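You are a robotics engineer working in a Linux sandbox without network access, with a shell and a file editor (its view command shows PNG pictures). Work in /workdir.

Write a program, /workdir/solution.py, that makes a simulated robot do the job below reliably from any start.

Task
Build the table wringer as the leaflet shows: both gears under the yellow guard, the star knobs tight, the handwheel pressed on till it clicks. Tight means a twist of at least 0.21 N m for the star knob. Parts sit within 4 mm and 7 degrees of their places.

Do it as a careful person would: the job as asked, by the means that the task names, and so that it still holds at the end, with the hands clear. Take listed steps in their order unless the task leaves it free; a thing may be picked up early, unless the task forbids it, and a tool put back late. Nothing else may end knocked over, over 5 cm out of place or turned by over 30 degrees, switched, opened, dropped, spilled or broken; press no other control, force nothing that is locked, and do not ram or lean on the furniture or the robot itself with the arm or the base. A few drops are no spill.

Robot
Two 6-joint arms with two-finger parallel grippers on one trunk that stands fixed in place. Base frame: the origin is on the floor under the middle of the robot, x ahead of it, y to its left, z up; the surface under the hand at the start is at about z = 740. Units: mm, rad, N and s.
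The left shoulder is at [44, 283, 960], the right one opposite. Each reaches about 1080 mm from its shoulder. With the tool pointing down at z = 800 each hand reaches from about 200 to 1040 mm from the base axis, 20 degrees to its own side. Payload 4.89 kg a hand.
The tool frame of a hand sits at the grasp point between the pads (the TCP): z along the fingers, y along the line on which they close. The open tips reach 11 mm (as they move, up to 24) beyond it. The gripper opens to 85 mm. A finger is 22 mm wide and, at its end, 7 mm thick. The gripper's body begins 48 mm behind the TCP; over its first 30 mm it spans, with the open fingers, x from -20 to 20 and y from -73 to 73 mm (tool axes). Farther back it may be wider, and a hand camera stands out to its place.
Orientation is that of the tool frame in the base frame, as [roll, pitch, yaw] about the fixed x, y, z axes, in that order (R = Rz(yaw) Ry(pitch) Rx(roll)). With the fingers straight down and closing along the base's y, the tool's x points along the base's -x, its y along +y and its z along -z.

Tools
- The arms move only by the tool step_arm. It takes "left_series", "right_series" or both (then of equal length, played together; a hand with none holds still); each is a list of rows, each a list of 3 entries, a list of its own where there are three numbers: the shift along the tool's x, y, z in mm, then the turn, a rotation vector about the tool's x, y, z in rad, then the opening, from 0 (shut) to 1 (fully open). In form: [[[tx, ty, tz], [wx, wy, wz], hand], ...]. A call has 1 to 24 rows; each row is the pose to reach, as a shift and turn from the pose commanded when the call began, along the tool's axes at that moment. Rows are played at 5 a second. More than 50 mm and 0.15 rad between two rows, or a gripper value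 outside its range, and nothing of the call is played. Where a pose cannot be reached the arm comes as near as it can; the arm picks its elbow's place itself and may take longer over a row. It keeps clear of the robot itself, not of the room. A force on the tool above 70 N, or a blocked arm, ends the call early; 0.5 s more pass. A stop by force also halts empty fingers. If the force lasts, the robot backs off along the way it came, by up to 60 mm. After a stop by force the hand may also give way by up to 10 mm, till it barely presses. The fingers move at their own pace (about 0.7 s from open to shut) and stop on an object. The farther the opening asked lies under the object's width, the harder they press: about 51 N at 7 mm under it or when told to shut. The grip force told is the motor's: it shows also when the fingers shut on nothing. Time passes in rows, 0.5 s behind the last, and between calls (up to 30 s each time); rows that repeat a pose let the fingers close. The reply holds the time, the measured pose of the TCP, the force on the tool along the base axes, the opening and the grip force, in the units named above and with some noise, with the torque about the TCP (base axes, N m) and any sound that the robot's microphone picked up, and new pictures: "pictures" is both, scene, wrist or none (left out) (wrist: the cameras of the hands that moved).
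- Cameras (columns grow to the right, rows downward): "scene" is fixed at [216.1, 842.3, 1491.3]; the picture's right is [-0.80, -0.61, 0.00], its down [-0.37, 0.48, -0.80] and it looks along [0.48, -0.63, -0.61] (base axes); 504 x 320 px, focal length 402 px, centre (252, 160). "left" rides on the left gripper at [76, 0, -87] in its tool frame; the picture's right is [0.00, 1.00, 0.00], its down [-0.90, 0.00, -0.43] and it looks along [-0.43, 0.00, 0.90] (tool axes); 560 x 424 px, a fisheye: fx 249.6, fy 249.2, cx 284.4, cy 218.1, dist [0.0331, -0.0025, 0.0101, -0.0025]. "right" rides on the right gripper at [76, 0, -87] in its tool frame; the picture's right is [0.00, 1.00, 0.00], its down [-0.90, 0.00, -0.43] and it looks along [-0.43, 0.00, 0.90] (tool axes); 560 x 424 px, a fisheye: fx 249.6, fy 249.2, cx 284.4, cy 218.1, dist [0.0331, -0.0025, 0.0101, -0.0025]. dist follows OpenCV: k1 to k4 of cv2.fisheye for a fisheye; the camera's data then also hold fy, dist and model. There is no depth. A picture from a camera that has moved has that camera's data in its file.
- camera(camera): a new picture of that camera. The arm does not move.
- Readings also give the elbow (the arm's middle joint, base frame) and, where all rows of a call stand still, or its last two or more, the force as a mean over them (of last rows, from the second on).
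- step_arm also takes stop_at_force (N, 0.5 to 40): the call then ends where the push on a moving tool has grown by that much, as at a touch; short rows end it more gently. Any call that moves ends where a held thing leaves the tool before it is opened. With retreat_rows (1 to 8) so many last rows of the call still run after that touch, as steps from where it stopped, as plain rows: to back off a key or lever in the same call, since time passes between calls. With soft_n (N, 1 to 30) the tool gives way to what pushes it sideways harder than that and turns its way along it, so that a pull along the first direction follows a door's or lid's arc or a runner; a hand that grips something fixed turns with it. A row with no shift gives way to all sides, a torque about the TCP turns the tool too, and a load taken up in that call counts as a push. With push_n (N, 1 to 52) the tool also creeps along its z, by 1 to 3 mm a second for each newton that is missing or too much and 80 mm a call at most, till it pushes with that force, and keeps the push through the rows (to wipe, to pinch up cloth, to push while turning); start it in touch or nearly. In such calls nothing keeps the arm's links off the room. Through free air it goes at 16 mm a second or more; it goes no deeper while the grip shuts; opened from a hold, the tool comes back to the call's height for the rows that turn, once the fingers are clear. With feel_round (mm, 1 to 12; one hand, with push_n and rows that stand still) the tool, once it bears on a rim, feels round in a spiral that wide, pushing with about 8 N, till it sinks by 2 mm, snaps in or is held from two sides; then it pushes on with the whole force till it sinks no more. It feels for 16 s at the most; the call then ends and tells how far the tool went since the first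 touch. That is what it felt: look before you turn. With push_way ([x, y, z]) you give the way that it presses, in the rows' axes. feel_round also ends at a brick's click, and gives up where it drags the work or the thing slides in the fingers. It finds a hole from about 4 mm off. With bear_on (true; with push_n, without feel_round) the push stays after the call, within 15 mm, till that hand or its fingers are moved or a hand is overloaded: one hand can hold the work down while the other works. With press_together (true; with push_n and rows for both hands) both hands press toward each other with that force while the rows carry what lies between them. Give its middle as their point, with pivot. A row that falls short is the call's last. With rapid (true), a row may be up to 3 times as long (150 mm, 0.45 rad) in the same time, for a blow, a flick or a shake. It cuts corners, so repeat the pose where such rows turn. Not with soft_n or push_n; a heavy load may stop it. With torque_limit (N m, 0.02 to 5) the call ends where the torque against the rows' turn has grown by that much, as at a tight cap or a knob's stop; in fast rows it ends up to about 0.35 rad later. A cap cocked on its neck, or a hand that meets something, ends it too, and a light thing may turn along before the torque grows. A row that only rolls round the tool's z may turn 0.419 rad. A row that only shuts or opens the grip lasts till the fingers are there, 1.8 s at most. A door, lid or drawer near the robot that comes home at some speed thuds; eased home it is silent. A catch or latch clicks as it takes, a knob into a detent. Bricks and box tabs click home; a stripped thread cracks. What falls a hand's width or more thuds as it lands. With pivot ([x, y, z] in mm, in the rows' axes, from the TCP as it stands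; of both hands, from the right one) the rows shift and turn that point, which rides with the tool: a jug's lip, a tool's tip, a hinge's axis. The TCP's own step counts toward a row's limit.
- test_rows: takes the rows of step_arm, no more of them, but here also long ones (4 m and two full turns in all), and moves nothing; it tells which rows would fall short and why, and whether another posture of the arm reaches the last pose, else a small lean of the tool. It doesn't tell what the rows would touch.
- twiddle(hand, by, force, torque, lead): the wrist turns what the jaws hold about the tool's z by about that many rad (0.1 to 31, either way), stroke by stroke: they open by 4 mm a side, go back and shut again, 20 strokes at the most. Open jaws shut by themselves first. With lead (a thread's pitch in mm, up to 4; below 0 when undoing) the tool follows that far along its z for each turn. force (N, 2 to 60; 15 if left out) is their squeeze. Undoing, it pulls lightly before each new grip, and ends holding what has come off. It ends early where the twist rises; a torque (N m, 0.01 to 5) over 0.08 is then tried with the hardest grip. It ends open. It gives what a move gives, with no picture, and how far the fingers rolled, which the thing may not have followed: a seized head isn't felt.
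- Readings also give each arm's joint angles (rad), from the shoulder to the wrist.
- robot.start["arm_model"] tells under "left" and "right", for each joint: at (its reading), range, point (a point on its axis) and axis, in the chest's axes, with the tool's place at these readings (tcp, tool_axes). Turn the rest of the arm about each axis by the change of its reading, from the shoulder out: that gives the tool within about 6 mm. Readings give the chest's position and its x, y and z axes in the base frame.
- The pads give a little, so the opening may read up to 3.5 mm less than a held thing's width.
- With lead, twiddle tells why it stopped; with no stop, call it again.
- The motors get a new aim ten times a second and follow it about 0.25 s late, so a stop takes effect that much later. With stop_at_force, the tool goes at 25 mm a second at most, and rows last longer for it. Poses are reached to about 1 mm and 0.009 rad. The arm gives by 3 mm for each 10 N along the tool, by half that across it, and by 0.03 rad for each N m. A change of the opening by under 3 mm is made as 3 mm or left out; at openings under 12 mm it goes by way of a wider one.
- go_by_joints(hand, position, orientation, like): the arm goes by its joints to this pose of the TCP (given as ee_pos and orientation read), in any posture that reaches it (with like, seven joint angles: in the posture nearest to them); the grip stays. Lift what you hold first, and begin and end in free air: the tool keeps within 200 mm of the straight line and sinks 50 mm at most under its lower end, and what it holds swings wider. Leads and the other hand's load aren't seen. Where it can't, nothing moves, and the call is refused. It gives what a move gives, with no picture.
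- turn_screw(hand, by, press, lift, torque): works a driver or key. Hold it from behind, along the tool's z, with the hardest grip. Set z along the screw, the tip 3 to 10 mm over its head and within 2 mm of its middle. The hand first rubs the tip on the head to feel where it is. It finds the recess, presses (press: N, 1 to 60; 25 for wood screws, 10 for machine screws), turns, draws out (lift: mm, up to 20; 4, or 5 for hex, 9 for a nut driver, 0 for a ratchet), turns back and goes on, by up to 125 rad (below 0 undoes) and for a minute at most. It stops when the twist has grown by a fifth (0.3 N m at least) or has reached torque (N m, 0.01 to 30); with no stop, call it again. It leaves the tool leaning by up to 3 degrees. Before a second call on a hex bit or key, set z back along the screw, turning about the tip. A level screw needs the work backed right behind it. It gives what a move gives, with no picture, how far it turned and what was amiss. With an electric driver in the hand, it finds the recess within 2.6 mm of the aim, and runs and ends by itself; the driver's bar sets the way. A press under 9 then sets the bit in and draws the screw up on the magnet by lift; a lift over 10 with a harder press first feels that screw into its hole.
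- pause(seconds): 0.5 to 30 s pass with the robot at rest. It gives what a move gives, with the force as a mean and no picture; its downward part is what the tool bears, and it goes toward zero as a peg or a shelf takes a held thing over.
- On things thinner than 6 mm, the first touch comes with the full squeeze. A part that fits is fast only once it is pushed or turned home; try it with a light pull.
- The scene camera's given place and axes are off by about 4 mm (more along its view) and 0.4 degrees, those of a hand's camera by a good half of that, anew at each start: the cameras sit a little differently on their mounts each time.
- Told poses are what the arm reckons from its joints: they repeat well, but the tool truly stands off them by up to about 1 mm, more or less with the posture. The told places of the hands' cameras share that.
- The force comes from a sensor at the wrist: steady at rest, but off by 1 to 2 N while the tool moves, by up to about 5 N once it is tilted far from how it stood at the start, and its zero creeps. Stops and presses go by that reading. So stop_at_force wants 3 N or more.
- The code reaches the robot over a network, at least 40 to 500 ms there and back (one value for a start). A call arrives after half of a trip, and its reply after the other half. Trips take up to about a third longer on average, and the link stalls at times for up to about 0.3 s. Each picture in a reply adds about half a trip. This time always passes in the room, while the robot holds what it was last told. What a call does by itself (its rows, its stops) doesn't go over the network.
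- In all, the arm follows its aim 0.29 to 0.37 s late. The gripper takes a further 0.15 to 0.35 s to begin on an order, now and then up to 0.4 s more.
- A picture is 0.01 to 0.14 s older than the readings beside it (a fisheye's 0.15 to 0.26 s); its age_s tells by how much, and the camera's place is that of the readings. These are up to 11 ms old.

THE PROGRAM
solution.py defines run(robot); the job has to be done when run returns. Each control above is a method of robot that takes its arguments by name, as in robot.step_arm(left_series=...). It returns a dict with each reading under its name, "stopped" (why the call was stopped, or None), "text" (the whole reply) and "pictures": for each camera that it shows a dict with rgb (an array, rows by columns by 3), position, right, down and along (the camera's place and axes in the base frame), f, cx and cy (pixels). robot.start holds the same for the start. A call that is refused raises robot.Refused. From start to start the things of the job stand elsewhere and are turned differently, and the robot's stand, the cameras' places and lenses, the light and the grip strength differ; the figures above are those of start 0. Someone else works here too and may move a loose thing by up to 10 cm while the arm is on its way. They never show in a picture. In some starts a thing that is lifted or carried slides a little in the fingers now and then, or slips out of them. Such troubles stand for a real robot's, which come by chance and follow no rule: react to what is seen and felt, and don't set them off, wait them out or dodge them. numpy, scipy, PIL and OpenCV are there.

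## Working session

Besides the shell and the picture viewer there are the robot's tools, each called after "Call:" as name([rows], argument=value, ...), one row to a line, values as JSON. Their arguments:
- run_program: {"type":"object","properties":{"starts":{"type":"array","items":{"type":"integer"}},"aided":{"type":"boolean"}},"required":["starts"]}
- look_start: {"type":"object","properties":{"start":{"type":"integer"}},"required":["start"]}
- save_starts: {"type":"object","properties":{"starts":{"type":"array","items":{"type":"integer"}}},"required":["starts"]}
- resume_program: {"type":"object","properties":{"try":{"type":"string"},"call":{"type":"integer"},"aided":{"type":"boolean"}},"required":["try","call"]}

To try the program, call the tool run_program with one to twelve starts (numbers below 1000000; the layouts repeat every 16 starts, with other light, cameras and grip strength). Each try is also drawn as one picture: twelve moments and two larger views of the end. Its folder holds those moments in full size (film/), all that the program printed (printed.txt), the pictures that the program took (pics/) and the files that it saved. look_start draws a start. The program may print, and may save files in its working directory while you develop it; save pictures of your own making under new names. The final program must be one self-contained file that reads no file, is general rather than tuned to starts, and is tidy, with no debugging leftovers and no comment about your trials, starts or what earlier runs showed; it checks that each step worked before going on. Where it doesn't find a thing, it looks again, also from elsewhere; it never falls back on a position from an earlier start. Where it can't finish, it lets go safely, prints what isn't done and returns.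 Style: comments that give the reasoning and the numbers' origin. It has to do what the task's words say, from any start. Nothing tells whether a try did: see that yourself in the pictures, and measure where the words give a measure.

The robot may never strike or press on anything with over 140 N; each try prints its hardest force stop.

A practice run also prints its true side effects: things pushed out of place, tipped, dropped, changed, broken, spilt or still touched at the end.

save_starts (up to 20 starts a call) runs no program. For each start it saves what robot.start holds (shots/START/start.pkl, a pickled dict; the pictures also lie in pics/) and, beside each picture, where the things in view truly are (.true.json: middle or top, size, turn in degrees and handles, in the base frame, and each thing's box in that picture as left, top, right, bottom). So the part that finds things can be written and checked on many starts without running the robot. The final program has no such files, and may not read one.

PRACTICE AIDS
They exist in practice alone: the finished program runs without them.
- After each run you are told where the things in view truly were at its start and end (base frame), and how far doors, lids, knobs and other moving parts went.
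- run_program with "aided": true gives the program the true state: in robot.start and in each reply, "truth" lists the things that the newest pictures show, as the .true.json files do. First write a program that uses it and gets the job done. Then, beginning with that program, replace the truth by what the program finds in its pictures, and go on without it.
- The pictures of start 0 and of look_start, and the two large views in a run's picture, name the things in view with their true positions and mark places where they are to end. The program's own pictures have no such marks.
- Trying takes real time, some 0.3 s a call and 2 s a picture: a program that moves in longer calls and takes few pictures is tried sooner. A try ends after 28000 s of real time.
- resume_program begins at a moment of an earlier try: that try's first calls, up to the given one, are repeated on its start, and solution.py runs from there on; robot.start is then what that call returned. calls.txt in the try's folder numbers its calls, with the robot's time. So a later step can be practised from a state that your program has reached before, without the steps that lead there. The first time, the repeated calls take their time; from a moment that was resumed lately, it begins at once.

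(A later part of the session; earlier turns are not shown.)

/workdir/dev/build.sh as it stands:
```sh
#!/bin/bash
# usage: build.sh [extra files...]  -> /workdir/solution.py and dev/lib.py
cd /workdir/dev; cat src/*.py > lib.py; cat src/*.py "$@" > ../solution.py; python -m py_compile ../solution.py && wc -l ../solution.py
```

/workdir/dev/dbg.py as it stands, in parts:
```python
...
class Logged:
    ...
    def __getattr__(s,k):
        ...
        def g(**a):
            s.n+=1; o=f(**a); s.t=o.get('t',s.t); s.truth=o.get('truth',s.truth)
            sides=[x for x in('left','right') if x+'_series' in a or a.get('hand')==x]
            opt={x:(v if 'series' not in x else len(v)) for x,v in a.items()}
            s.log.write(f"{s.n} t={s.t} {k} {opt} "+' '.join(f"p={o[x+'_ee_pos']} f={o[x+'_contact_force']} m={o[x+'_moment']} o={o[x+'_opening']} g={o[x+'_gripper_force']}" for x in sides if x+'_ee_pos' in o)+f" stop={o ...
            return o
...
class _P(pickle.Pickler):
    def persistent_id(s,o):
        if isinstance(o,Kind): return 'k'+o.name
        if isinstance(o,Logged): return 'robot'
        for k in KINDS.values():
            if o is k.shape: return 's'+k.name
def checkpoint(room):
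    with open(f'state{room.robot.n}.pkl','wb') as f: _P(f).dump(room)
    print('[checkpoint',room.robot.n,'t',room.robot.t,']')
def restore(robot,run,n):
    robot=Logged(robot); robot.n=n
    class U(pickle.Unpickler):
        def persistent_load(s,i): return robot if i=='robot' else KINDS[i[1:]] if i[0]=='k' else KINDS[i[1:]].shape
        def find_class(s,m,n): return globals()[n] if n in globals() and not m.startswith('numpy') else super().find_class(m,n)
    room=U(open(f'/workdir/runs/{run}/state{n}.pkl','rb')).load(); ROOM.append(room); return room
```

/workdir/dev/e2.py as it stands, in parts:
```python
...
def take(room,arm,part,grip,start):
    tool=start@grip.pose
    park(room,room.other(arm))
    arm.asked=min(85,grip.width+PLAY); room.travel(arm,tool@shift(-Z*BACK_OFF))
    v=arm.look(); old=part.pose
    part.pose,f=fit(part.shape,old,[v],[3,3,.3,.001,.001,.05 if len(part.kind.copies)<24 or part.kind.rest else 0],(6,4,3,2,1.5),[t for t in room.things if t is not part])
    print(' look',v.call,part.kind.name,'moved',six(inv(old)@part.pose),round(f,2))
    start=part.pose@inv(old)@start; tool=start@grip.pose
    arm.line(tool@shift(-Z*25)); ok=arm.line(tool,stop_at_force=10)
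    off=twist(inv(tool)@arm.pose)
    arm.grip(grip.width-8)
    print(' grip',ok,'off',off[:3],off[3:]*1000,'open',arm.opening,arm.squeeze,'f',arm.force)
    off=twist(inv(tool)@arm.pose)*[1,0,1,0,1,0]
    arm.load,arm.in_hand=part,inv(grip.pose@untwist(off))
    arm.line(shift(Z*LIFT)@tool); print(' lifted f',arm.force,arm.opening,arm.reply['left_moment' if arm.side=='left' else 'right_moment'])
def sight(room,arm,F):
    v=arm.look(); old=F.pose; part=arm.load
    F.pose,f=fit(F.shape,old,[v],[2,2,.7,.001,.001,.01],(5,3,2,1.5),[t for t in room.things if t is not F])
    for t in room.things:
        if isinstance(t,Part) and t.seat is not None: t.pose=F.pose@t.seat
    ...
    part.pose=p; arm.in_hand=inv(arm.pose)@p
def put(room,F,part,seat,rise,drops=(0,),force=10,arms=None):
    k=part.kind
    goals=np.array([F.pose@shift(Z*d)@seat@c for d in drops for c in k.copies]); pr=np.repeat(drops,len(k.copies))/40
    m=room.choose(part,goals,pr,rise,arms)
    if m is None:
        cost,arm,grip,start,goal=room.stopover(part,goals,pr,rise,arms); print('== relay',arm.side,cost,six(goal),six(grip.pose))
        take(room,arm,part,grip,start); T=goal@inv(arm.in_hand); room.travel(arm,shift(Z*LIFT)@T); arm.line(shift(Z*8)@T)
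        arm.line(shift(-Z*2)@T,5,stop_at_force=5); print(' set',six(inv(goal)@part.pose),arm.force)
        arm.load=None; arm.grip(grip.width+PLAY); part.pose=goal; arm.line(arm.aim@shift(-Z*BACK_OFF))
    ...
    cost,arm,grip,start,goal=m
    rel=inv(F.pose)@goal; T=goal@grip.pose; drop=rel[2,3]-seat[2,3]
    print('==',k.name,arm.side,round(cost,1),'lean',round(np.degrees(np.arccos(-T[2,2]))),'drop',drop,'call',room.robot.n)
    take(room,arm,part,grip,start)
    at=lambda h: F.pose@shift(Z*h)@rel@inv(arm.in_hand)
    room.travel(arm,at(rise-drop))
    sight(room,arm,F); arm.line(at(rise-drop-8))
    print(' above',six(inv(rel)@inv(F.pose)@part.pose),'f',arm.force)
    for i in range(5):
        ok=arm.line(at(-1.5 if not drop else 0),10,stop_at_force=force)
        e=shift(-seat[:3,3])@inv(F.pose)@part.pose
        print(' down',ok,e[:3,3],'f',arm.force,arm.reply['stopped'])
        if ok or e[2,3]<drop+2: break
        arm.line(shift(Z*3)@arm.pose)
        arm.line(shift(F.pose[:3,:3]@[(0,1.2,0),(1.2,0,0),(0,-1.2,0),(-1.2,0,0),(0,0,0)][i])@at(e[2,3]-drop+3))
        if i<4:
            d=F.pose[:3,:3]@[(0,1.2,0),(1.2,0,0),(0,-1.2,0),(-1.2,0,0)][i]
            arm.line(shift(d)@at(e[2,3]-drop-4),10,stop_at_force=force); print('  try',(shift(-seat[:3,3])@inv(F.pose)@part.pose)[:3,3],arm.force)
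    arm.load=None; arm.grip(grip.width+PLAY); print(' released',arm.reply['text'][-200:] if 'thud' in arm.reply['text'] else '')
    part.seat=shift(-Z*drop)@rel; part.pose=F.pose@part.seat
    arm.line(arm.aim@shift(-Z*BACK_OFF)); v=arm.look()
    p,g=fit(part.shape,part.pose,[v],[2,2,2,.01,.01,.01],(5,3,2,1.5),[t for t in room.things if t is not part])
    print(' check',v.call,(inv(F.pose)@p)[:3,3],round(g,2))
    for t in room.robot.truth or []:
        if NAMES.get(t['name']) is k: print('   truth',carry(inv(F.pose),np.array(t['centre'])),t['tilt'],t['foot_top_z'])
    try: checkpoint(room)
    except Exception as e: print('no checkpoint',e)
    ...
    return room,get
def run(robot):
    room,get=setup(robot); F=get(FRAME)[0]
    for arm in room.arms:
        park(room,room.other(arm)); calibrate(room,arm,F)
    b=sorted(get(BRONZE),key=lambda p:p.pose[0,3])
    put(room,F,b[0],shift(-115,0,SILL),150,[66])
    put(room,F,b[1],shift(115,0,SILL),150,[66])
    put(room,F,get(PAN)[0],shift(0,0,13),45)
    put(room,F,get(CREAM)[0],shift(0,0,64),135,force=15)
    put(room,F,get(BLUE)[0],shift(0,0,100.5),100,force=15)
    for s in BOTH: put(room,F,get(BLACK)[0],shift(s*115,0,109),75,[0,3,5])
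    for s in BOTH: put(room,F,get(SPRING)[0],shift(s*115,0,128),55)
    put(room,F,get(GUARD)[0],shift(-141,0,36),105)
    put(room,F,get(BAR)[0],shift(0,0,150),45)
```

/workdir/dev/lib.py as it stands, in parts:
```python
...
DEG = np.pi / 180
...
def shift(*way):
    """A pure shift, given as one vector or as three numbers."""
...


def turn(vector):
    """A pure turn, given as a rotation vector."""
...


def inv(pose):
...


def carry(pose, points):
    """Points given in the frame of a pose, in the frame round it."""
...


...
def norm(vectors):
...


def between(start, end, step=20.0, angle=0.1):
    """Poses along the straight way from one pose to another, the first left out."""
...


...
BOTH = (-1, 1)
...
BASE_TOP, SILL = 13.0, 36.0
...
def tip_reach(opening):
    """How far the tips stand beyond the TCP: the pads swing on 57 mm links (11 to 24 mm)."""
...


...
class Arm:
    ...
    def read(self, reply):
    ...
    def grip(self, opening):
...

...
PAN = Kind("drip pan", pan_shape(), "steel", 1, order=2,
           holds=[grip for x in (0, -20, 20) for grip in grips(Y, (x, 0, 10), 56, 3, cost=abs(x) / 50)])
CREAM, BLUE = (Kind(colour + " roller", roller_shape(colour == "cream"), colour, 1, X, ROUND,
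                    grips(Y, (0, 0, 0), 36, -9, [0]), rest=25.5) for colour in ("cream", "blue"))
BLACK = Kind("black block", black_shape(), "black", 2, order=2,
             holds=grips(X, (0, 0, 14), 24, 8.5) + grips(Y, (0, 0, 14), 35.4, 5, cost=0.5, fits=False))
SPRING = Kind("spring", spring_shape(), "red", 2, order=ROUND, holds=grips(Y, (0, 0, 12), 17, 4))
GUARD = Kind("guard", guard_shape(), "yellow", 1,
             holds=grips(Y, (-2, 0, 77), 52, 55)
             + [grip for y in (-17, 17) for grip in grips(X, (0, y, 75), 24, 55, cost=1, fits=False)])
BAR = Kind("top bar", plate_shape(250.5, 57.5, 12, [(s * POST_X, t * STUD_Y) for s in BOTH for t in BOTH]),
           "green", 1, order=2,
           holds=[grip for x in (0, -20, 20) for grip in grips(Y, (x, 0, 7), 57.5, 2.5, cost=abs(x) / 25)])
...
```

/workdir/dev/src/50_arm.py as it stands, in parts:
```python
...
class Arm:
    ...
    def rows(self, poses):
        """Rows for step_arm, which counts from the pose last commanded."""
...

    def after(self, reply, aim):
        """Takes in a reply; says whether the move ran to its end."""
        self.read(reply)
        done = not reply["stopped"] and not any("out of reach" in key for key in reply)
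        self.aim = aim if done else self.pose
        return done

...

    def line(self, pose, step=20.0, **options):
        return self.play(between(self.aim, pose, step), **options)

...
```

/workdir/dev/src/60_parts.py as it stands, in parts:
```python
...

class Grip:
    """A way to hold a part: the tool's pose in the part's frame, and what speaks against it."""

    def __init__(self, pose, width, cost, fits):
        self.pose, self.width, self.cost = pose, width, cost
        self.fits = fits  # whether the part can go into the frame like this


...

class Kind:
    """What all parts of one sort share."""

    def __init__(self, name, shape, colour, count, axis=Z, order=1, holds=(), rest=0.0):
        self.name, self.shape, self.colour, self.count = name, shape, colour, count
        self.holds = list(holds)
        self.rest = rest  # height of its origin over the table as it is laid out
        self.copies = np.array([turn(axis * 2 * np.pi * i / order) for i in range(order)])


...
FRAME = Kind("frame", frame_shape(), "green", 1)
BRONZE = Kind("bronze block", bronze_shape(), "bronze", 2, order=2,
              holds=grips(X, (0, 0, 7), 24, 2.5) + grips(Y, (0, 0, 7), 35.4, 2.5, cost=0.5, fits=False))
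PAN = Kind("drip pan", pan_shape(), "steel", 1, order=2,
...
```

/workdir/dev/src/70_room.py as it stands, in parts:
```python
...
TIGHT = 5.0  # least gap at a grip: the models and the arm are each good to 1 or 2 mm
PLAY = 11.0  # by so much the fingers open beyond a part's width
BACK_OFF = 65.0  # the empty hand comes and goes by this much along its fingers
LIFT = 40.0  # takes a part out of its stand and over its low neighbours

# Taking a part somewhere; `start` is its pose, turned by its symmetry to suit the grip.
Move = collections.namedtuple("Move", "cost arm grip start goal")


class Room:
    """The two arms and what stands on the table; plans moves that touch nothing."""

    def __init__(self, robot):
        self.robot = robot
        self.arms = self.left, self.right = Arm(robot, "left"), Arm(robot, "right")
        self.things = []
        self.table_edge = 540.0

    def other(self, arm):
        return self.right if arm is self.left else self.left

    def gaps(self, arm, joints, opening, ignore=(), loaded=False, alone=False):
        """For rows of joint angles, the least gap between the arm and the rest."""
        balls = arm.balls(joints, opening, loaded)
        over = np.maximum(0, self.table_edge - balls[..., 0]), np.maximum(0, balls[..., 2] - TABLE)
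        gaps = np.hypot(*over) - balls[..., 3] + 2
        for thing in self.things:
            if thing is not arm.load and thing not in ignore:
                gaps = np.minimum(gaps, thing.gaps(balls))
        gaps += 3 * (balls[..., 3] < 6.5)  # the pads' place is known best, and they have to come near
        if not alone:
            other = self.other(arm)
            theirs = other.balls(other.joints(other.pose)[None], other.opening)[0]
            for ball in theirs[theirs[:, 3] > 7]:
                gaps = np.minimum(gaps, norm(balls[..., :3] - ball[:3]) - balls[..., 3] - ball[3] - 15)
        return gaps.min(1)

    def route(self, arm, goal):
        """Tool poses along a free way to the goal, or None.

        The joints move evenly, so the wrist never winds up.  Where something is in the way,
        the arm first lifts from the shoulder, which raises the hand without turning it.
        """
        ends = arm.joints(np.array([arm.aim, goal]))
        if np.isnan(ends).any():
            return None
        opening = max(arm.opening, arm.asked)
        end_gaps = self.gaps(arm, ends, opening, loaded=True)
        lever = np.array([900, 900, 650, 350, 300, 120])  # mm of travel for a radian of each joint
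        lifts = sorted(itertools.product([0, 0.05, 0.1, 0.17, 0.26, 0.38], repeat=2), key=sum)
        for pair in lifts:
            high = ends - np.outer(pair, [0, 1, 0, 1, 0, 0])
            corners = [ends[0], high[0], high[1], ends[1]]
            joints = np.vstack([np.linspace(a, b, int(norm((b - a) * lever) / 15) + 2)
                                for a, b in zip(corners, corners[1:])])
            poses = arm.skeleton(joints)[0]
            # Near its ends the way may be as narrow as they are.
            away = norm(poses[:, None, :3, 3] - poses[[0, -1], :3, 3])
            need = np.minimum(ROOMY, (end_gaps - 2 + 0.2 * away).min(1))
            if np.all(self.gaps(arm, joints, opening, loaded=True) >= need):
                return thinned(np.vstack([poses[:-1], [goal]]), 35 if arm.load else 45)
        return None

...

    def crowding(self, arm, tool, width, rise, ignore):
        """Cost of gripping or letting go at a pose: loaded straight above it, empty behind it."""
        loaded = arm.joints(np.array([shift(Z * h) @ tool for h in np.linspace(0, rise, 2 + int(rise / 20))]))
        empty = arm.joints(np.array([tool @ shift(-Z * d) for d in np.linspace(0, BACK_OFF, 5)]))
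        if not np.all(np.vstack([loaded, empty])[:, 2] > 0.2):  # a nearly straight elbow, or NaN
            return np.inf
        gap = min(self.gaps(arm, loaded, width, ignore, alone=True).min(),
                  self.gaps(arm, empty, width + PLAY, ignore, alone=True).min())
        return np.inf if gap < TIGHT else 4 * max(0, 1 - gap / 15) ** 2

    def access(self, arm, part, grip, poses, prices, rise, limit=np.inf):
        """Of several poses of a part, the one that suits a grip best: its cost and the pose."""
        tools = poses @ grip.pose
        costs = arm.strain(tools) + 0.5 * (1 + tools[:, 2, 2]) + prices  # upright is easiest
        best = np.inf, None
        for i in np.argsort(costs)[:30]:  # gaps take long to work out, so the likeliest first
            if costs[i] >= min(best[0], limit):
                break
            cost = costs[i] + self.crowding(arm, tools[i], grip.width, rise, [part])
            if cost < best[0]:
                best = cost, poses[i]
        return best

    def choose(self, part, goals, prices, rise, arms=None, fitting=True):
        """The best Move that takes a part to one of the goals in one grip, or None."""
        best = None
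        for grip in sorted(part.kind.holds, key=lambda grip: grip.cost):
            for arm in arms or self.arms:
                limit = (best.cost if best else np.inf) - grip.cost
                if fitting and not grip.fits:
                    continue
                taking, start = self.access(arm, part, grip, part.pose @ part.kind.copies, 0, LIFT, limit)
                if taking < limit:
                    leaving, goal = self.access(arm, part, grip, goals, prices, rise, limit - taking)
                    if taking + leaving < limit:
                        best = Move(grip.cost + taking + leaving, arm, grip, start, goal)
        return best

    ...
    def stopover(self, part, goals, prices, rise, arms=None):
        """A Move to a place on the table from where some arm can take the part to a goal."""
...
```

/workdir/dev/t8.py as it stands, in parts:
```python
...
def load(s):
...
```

```bash
cd /workdir/dev; python - <<'E'
s=open('src/60_parts.py').read()
a=s.index('class Grip:'); b=s.index('class Kind:')
s=s[:a]+'''PLAY = 11.0  # by so much the fingers open beyond a part's width


class Grip:
    """A way to hold a part: the tool's pose in the part's frame, and what speaks against it."""

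    def __init__(self, pose, width, cost, fits, skew):
        self.pose, self.width, self.cost = pose, width, cost
        self.fits = fits  # whether the part can go into the frame like this
        self.skew = skew  # the closing pads turn the part on the table by this much
        self.opening = width + PLAY + 30 * abs(np.sin(skew))


def grips(closing, middle, width, floor, leans=range(-60, 61, 10), cost=0.0, fits=True, skew=0.0):
    """Grips from above on two parallel faces, leaning about the line on which the pads close.

    Such a lean leaves the pads flat on the faces, and adds up to 170 mm of reach.
    The tips go up to 11 mm past `middle`, but no corner of theirs below `floor`.
    """
    found = []
    for lean, side in itertools.product(np.array(leans) * DEG, BOTH):
        along = carry(turn(lean * closing), -Z)
        past = min(11, (middle[2] - floor - 11 * abs(np.sin(lean))) / np.cos(lean))
        pose = shift(middle + along * (past - tip_reach(width)))
        pose[:3, :3] = np.c_[np.cross(side * closing, along), side * closing, along]
        found.append(Grip(pose, width, cost + (lean / (45 * DEG)) ** 2, fits, skew))
    return found


def block_grips(height, floor):
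    """A block goes in held by its flanges; the other grips only fetch it from awkward places."""
    middle, steep = (0, 0, height), [s * lean for s in BOTH for lean in (35, 42, 48, 54)]
    found = grips(X, middle, 24, floor) + grips(Y, middle, 35.4, 2.5, cost=0.5, fits=False)
    for skew in (-25, -13, 13, 25):
        for closing, width in (X, 24), (Y, 35.4):
            found += grips(closing, middle, width, 2.5, steep, 1 + abs(skew) / 25, False, skew * DEG)
    return found


'''+s[b:]
s=s.replace('''order=2,
              holds=grips(X, (0, 0, 7), 24, 2.5) + grips(Y, (0, 0, 7), 35.4, 2.5, cost=0.5, fits=False))''','order=2, holds=block_grips(7, 2.5))')
s=s.replace('''order=2,
             holds=grips(X, (0, 0, 14), 24, 8.5) + grips(Y, (0, 0, 14), 35.4, 5, cost=0.5, fits=False))''','order=2, holds=block_grips(14, 8.5))')
open('src/60_parts.py','w').write(s)
s=open('src/70_room.py').read()
s=s.replace("PLAY = 11.0  # by so much the fingers open beyond a part's width\n","")
s=s.replace("def crowding(self, arm, tool, width, rise, ignore)","def crowding(self, arm, tool, grip, rise, ignore)").replace("loaded, width, ignore","loaded, grip.width, ignore").replace("empty, width + PLAY, ignore","empty, grip.opening, ignore").replace("tools[i], grip.width, rise","tools[i], grip, rise")
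s=s.replace("""                taking, start = self.access(arm, part, grip, part.pose @ part.kind.copies, 0, LIFT, limit)
""","""                starts = part.pose @ turn(grip.skew * Z) @ part.kind.copies
                taking, start = self.access(arm, part, grip, starts, 0, LIFT, limit)
""")
open('src/70_room.py','w').write(s)
s=open('e2.py').read().replace("min(85,grip.width+PLAY)","min(85,grip.opening)"); open('e2.py','w').write(s)
s=open('dbg.py').read()
s=s.replace("        if isinstance(o,Kind): return","        if isinstance(o,type) and globals().get(o.__name__) is o: return 'c'+o.__name__\n        if isinstance(o,Kind): return")
s=s.replace("return robot if i=='robot' else","return robot if i=='robot' else globals()[i[1:]] if i[0]=='c' else")
s=s.replace("        def find_class(s,m,n): return globals()[n] if n in globals() and not m.startswith('numpy') else super().find_class(m,n)\n","")
s=s.replace("    with open(f'state","    for a in room.arms: a.reply=None\n    with open(f'state")
open('dbg.py','w').write(s)
E
./build.sh dbg.py e2.py; cat > t9.py <<'E'
from t8 import *
np.set_printoptions(precision=1,suppress=True,linewidth=200)
for s in (13,15):
    room=load(s); p=max([t for t in room.things if t.kind is BRONZE],key=lambda t:t.pose[0,3]); F=[t for t in room.things if t.kind is FRAME][0]; F0=F.pose
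    t=time.time(); goals=F.pose@shift(115,0,SILL+66)@BRONZE.copies
    m=room.stopover(p,goals,0,150); print(m.cost,m.arm.side,m.grip.skew,m.grip.pose[:3,2],m.goal[:3,3],time.time()-t)
E
python t9.py
```

```text
1007 ../solution.py
7.725599105932404 left -0.4363323129985824 [ 0.  -0.7 -0.7] [ 775. -240.  740.] 0.7465429306030273
6.989898104506162 left 0.22689280275926285 [-0.7  0.  -0.7] [ 845. -200.  740.] 0.9954161643981934
```

Call:
run_program(starts=[13], aided=true)

```text
start 13: the program crashed; ended at 149 s after 77 calls; force stops 0; side effects: tw pan is still touched; picture: runs/010_start13/film.png
truly, at the start (base frame, mm): wringer frame middle [851.0, -24.0, 827.0], turned -87.0 degrees; drip pan middle [938.0, 333.0, 748.0], turned -14.0 degrees; bronze bearing block middle [829.0, 245.0, 750.0], turned 141.0 degrees; black pressure block middle [784.0, -543.0, 754.0], turned -157.0 degrees; red spring middle [687.0, 231.0, 750.0], turned -79.0 degrees; bronze bearing block middle [1015.0, -16.0, 750.0], turned -122.0 degrees; black pressure block middle [723.0, -444.0, 754.0], turned 1.0 degrees; red spring middle [619.0, 224.0, 750.0], turned -4.0 degrees; cream roller middle [695.0, -7.0, 766.0], turned -1.0 degrees; blue roller middle [632.0, 7.0, 766.0], turned -1.0 degrees; feed board middle [937.0, -295.0, 756.0], turned 3.0 degrees; feed board middle [941.0, -385.0, 756.0], turned 3.0 degrees; yellow gear guard middle [972.0, 160.0, 784.0], turned -6.0 degrees; top bar middle [828.0, 489.0, 746.0], turned -161.0 degrees; star knob middle [769.0, 209.0, 749.0], turned 135.0 degrees; star knob middle [641.0, 531.0, 749.0], turned 71.0 degrees
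truly, at the end (base frame, mm): wringer frame middle [851.0, -24.0, 827.0], turned -87.0 degrees; drip pan middle [938.0, 333.0, 788.0], turned -14.0 degrees; bronze bearing block middle [846.0, 75.0, 786.0], turned 93.0 degrees; black pressure block middle [784.0, -543.0, 754.0], turned -157.0 degrees; red spring middle [687.0, 231.0, 750.0], turned -79.0 degrees; bronze bearing block middle [858.0, -153.0, 786.0], turned -87.0 degrees; black pressure block middle [723.0, -444.0, 754.0], turned 1.0 degrees; red spring middle [619.0, 224.0, 750.0], turned -4.0 degrees; cream roller middle [695.0, -7.0, 766.0], turned -1.0 degrees; blue roller middle [632.0, 7.0, 766.0], turned -1.0 degrees; feed board middle [937.0, -295.0, 756.0], turned 3.0 degrees; feed board middle [941.0, -385.0, 756.0], turned 3.0 degrees; yellow gear guard middle [972.0, 160.0, 784.0], turned -6.0 degrees; top bar middle [828.0, 489.0, 746.0], turned -161.0 degrees; star knob middle [769.0, 209.0, 749.0], turned 135.0 degrees; star knob middle [641.0, 531.0, 749.0], turned 71.0 degrees
.8, 0.8, 0.3, 0.0, -0.0] 0.63
 above [-0.5, -0.4, 76.1, -0.1, -0.2, -0.0] f [-0.2 -0.2 -0.4]
 down False [ -0.43   0.64 114.65] f [-0.3 -0.2  1. ] stopped in row 5 (left hand): the force on the tool changed by as much as was asked; the commanded pose now lies on the row's line, as far along as the tool got
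  try [ -0.5    0.71 114.57] [-0.5  0.7  7. ]
 down True [-0.33  0.08 65.87] f [-0.1 -0.4 -0.7] None
 released 
 check 43 [-114.86   -0.96   36.92] 0.74
   truth [-114.12    0.15   46.19] 0 [776.0, 796.0]
   truth [-14.16 163.98  10.03] 0 [740.0, 760.0]
[checkpoint 43 t 78.0 ]
== relay left 9.564590383527726 [635.0, -200.0, 740.0, 0.0, 0.0, 90.0] [0.0, 18.9, 27.9, 102.8, 102.8, -39.5]
 look 45 bronze block moved [-0.2, -0.6, -0.1, 0.0, 0.0, -1.9] 0.75
 grip True off [ 0.48 -0.39 -0.61] [-9.39  2.04  1.32] open 24.8 45.9 f [0.6 1.2 3.1]
 lifted f [ 0.5  1.5 -1. ] 24.8 [-0.15, 0.1, -0.08]
 set [0.4, -0.3, 0.0, -0.0, -0.2, -0.0] [-0.1  1.   1.4]
== bronze block right 4.0 lean 20 drop 66.0 call 55
 look 58 bronze block moved [1.6, -5.6, -0.1, 0.0, 0.0, 2.7] 0.86
 grip True off [1.22 0.42 0.27] [ 2.2  -2.95 -3.75] open 24.3 45.9 f [-1.4 -0.2  0.9]
 lifted f [-0.9  0.  -0.7] 24.3 [-0.02, -0.13, 0.02]
 sight 64 frame [0.2, -1.0, -0.7, -0.0, -0.0, -0.2] 0.64 hand [-0.1, 0.0, -0.8, 0.5, 0.0, -0.1] 0.69
 above [-0.6, -0.9, 75.4, 0.1, -0.1, 0.4] f [-0.6  0.  -0.1]
 down True [-0.52 -0.13 65.86] f [-0.2  0.   0.2] None
 released 
 check 69 [114.79  -0.11  36.28] 0.88
   truth [-114.26    0.81   46.95] 0 [776.0, 796.0]
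   truth [114.05   1.17  46.58] 0 [776.0, 796.0]
[checkpoint 69 t 131.1 ]
== drip pan left 2.7 lean 10 drop 0.0 call 69
 look 73 drip pan moved [-1.3, -0.5, -0.0, -0.0, -0.0, -0.2] 0.56
 grip True off [-1.56  0.3  -0.85] [-0.71  1.47 -4.89] open 55.9 45.8 f [ 0.1  0.  -0.1]
 lifted f [ 0.3  0.4 -1.3] 55.9 [-0.05, 0.01, 0.01]
Traceback (most recent call last):
  File "solution.py", line 1001, in run
    put(room,F,get(PAN)[0],shift(0,0,13),45)
    ~~~^^^^^^^^^^^^^^^^^^^^^^^^^^^^^^^^^^^^^
  File "solution.py", line 963, in put
    room.travel(arm,at(rise-drop))
    ~~~~~~~~~~~^^^^^^^^^^^^^^^^^^^
  File "solution.py", line 786, in travel
    raise Trouble(f"no free way for the {arm.side} arm")
<run_path>.Trouble: no free way for the left arm
```

```bash
cd /workdir; head -12 runs/010_start13/printed.txt; sed -n '34,42p;50,53p' runs/010_start13/trace.txt | cut -c1-330; ls runs/010_start13
```

```text
left 5 frame [852.0, -38.8, 740.0, 0.2, 0.1, -86.9] 0.6569960018818722 mount [ 0.34 -1.47 -4.    0.36 -0.25  0.31]
right 6 frame [851.9, -39.1, 739.0, -0.1, -0.1, -86.8] 0.6494721339811407 mount [-2.63 -1.46  0.6  -0.55 -0.03  0.35]
== bronze block left 4.0 lean 10 drop 66.0 call 25
 look 28 bronze block moved [0.5, 0.8, -0.1, -0.0, -0.0, -0.1] 0.73
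 grip True off [-0.23  0.34 -0.16] [-1.7   3.56 -0.61] open 24.3 45.9 f [-0.2 -0.1  0.1]
 lifted f [-0.1 -0.4 -1.4] 24.3 [0.09, -0.04, 0.02]
 sight 34 frame [-0.1, 0.1, 1.0, 0.0, 0.0, -0.1] 0.66 hand [-0.3, 0.8, 0.8, 0.3, 0.0, -0.0] 0.63
 above [-0.5, -0.4, 76.1, -0.1, -0.2, -0.0] f [-0.2 -0.2 -0.4]
 down False [ -0.43   0.64 114.65] f [-0.3 -0.2  1. ] stopped in row 5 (left hand): the force on the tool changed by as much as was asked; the commanded pose now lies on the row's line, as far along as the tool got
  try [ -0.5    0.71 114.57] [-0.5  0.7  7. ]
 down True [-0.33  0.08 65.87] f [-0.1 -0.4 -0.7] None
 released 
34 t=65.2 camera {'camera': 'left'}  stop=None {}
35 t=66.8 step_arm {'left_series': 1} p=[841.3, 76.1, 946.1] f=[-0.2, -0.2, -0.4] m=[0.03, -0.03, 0.04] o=24.3 g=45.7 stop=None {"left joints allow a turn about the tool's z of": [3.316, -2.618]}
36 t=69.2 step_arm {'left_series': 8, 'stop_at_force': 10} p=[842.3, 76.1, 918.6] f=[-0.3, -0.2, 1.0] m=[-0.04, -0.05, 0.01] o=24.3 g=46.1 stop=stopped in row 5 (left hand): the force on the tool changed by as much as was asked; the commanded pose now lies on the row's line, as far along as the tool got {"left joints allow a tur
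37 t=70.3 step_arm {'left_series': 1} p=[841.9, 76.3, 921.4] f=[0.0, 0.0, -1.0] m=[0.01, -0.01, 0.02] o=24.3 g=45.8 stop=None {"left joints allow a turn about the tool's z of": [3.316, -2.618]}
38 t=71.3 step_arm {'left_series': 1} p=[842.1, 75.8, 921.1] f=[-0.3, -0.1, -1.3] m=[0.02, -0.05, 0.01] o=24.3 g=45.6 stop=None {"left joints allow a turn about the tool's z of": [3.316, -2.618]}
39 t=72.5 step_arm {'left_series': 1, 'stop_at_force': 10} p=[842.2, 76.0, 918.5] f=[-0.5, 0.7, 7.0] m=[-0.06, 0.17, 0.01] o=24.3 g=46.3 stop=None {"left joints allow a turn about the tool's z of": [3.316, -2.618]}
40 t=75.1 step_arm {'left_series': 5, 'stop_at_force': 10} p=[841.6, 75.7, 869.8] f=[-0.1, -0.4, -0.7] m=[0.07, -0.01, 0.04] o=24.3 g=46.2 stop=None {"left joints allow a turn about the tool's z of": [3.316, -2.618]}
41 t=76.4 step_arm {'left_series': 1} p=[841.2, 75.7, 869.4] f=[-0.2, -0.3, -0.1] m=[0.05, -0.04, 0.04] o=35.1 g=0.1 stop=None {"left joints allow a turn about the tool's z of": [3.316, -2.618]}
42 t=78.0 step_arm {'left_series': 4} p=[830.2, 74.9, 933.8] f=[-0.5, -0.1, -0.8] m=[0.01, -0.08, 0.01] o=35.1 g=0.1 stop=None {"left joints allow a turn about the tool's z of": [3.316, -2.618]}
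50 t=96.5 step_arm {'left_series': 20} p=[619.9, -177.1, 1035.6] f=[0.2, 0.7, -1.2] m=[-0.05, 0.01, 0.02] o=24.8 g=45.8 stop=None {"left joints allow a turn about the tool's z of": [3.491, -2.443]}
51 t=99.1 step_arm {'left_series': 9} p=[615.4, -199.8, 806.4] f=[0.3, 0.6, -0.3] m=[-0.02, 0.1, 0.03] o=24.8 g=45.9 stop=None {"left joints allow a turn about the tool's z of": [3.665, -2.269]}
52 t=100.4 step_arm {'left_series': 2} p=[615.3, -199.8, 774.3] f=[0.1, 0.6, -0.2] m=[-0.03, 0.08, 0.03] o=24.8 g=46.3 stop=None {"left joints allow a turn about the tool's z of": [3.665, -2.269]}
53 t=101.8 step_arm {'left_series': 2, 'stop_at_force': 5} p=[615.7, -199.7, 768.5] f=[-0.1, 1.0, 1.4] m=[-0.09, 0.05, 0.0] o=24.8 g=46.4 stop=stopped in row 2 (left hand): the force on the tool changed by as much as was asked; the commanded pose now lies on the row's line, as far along as the tool got {"left joints allow a turn
calls.txt
film
film.png
pics
printed.txt
solution.py
state43.pkl
state69.pkl
trace.txt
views.pkl
```

```bash
cd /workdir/dev; python - <<'E'
s=open('src/70_room.py').read()
s=s.replace("(end_gaps - 2 + 0.2 * away).min(1)","(end_gaps - 2 + 0.25 * np.maximum(0, away - 70)).min(1)")
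open('src/70_room.py','w').write(s)
s=open('src/50_arm.py').read()
a=s.index("    def after(self"); b=s.index("    def line(self")
s=s[:a]+'''    def after(self, reply, poses):
        """Takes in the reply to a move through poses; says whether it ran to its end."""
        self.read(reply)
        stopped = reply["stopped"] or ""
        done = not stopped and not any("out of reach" in key for key in reply)
        if done:
            self.aim = poses[-1]
        elif "on the row's line" in stopped:  # a touch leaves the aim where the tool got to
            corners = [self.aim, *poses]
            line = np.vstack([between(a, b, 0.2) for a, b in zip(corners, corners[1:])])
            self.aim = line[norm(line[:, :3, 3] - self.pose[:3, 3]).argmin()]
        else:
            self.aim = self.pose
        return done

    def play(self, poses, **options):
        """Runs through poses, a row each; says whether the last was reached."""
        for first in range(0, len(poses), 20):  # 20 rows stay under a half turn
            batch = poses[first:first + 20]
            self.reply = self.robot.step_arm(**{self.side + "_series": self.rows(batch)}, **options)
            if not self.after(self.reply, batch):
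                return False
        return True

'''+s[b:]
open('src/50_arm.py','w').write(s)
s=open('dbg.py').read()
s=s.replace("""('left_','right_','chest',""","""('left_','right_','left joints','right joints','chest',""").replace("stop={o.get('stopped')}","stop={str(o.get('stopped'))[:130]}")
open('dbg.py','w').write(s)
s=open('e2.py').read()
s=s.replace("force=10,arms=None):","force=10,arms=None,entry=None):")
a=s.index("    for i in range(5):"); b=s.index("    arm.load=None; arm.grip(grip.width+PLAY); print(' released'")
s=s[:a]+'''    E=lambda:(shift(-seat[:3,3])@inv(F.pose)@part.pose)[:3,3]
    off=lambda x,y,h: shift(F.pose[:3,:3]@[x,y,0])@at(h-drop)
    good=[]
    if entry:
        for x,y in [(d,0) for d in np.arange(-2.4,2.5,.8)]+[(0,d) for d in np.arange(-2.4,2.5,.8)]:
            arm.line(off(x,y,entry+3)); e0=E(); f0=arm.force
            ok=arm.line(off(x,y,entry-5),2,stop_at_force=4); e=E()
            print(f'  probe {x:.1f} {y:.1f} from',e0[:2],'to',e-[0,0,entry],ok,'f',(arm.force-f0)@F.pose[:3,:3])
            if e[2]<entry-3.5: good.append(e[:2]+.15*(arm.force-f0)@F.pose[:3,:2])
            arm.line(off(x,y,entry+3))
        sight(room,arm,F); arm.line(off(0,0,entry+3))
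    ok=arm.line(at(-1.5 if not drop else 0),10,stop_at_force=force); e=E()
    print(' down',ok,e,'f',arm.force)
    if e[2]>drop+4:
        arm.play([arm.aim]*2,push_n=8,feel_round=4,push_way=(arm.aim[:3,:3].T@-Z).tolist()); arm.aim=arm.pose
        print(' feel',E(),arm.force,arm.reply['text'][:600])
'''+s[b:]
a=s.index("def run(robot)")
s=s[:a]+'''def run(robot):
    room=restore(robot,'010_start13',69); get=lambda k:[p for p in room.things if getattr(p,'kind',0) is k and p.seat is None]; F=get(FRAME)[0]
    put(room,F,get(PAN)[0],shift(0,0,13),95)
    put(room,F,get(CREAM)[0],shift(0,0,64),135,force=15,entry=150+6-64)
    put(room,F,get(BLUE)[0],shift(0,0,100.5),100,force=15)
    for s in BOTH: put(room,F,get(BLACK)[0],shift(s*115,0,109),75,[0,3,5],entry=41 if s<0 else None)
    for s in BOTH: put(room,F,get(SPRING)[0],shift(s*115,0,128),55,entry=9.5 if s<0 else None)
    put(room,F,get(GUARD)[0],shift(-141,0,36),105)
    put(room,F,get(BAR)[0],shift(0,0,150),45,entry=25)
'''
open('e2.py','w').write(s)
E
./build.sh dbg.py e2.py
```

```text
1015 ../solution.py
```

Call:
resume_program(try="010_start13", call=69, aided=true)

```text
start 13: the program crashed; ended at 149 s after 8 calls; force stops 0; side effects: tw pan is still touched; picture: runs/011_start13/film.png
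truly, at the start (base frame, mm): wringer frame middle [851.0, -24.0, 827.0], turned -87.0 degrees; drip pan middle [938.0, 333.0, 748.0], turned -14.0 degrees; bronze bearing block middle [829.0, 245.0, 750.0], turned 141.0 degrees; black pressure block middle [784.0, -543.0, 754.0], turned -157.0 degrees; red spring middle [687.0, 231.0, 750.0], turned -79.0 degrees; bronze bearing block middle [1015.0, -16.0, 750.0], turned -122.0 degrees; black pressure block middle [723.0, -444.0, 754.0], turned 1.0 degrees; red spring middle [619.0, 224.0, 750.0], turned -4.0 degrees; cream roller middle [695.0, -7.0, 766.0], turned -1.0 degrees; blue roller middle [632.0, 7.0, 766.0], turned -1.0 degrees; feed board middle [937.0, -295.0, 756.0], turned 3.0 degrees; feed board middle [941.0, -385.0, 756.0], turned 3.0 degrees; yellow gear guard middle [972.0, 160.0, 784.0], turned -6.0 degrees; top bar middle [828.0, 489.0, 746.0], turned -161.0 degrees; star knob middle [769.0, 209.0, 749.0], turned 135.0 degrees; star knob middle [641.0, 531.0, 749.0], turned 71.0 degrees
truly, at the end (base frame, mm): wringer frame middle [851.0, -24.0, 827.0], turned -87.0 degrees; drip pan middle [937.0, 333.0, 787.0], turned -14.0 degrees; bronze bearing block middle [846.0, 75.0, 786.0], turned 93.0 degrees; black pressure block middle [784.0, -543.0, 754.0], turned -157.0 degrees; red spring middle [687.0, 231.0, 750.0], turned -79.0 degrees; bronze bearing block middle [858.0, -153.0, 786.0], turned -87.0 degrees; black pressure block middle [723.0, -444.0, 754.0], turned 1.0 degrees; red spring middle [619.0, 224.0, 750.0], turned -4.0 degrees; cream roller middle [695.0, -7.0, 766.0], turned -1.0 degrees; blue roller middle [632.0, 7.0, 766.0], turned -1.0 degrees; feed board middle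 [937.0, -295.0, 756.0], turned 3.0 degrees; feed board middle [941.0, -385.0, 756.0], turned 3.0 degrees; yellow gear guard middle [972.0, 160.0, 784.0], turned -6.0 degrees; top bar middle [828.0, 489.0, 746.0], turned -161.0 degrees; star knob middle [769.0, 209.0, 749.0], turned 135.0 degrees; star knob middle [641.0, 531.0, 749.0], turned 71.0 degrees
== drip pan left 2.7 lean 10 drop 0.0 call 69
 look 73 drip pan moved [-1.3, -0.5, 0.0, 0.0, -0.0, -0.2] 0.56
 grip True off [-1.37  0.05 -0.73] [ 3.9   1.46 -1.8 ] open 55.9 45.7 f [-0.4  0.   0.2]
 lifted f [ 0.   0.1 -1.6] 55.9 [0.01, -0.04, 0.02]
Traceback (most recent call last):
  File "solution.py", line 1009, in run
    put(room,F,get(PAN)[0],shift(0,0,13),95)
    ~~~^^^^^^^^^^^^^^^^^^^^^^^^^^^^^^^^^^^^^
  File "solution.py", line 970, in put
    room.travel(arm,at(rise-drop))
    ~~~~~~~~~~~^^^^^^^^^^^^^^^^^^^
  File "solution.py", line 793, in travel
    raise Trouble(f"no free way for the {arm.side} arm")
<run_path>.Trouble: no free way for the left arm
```

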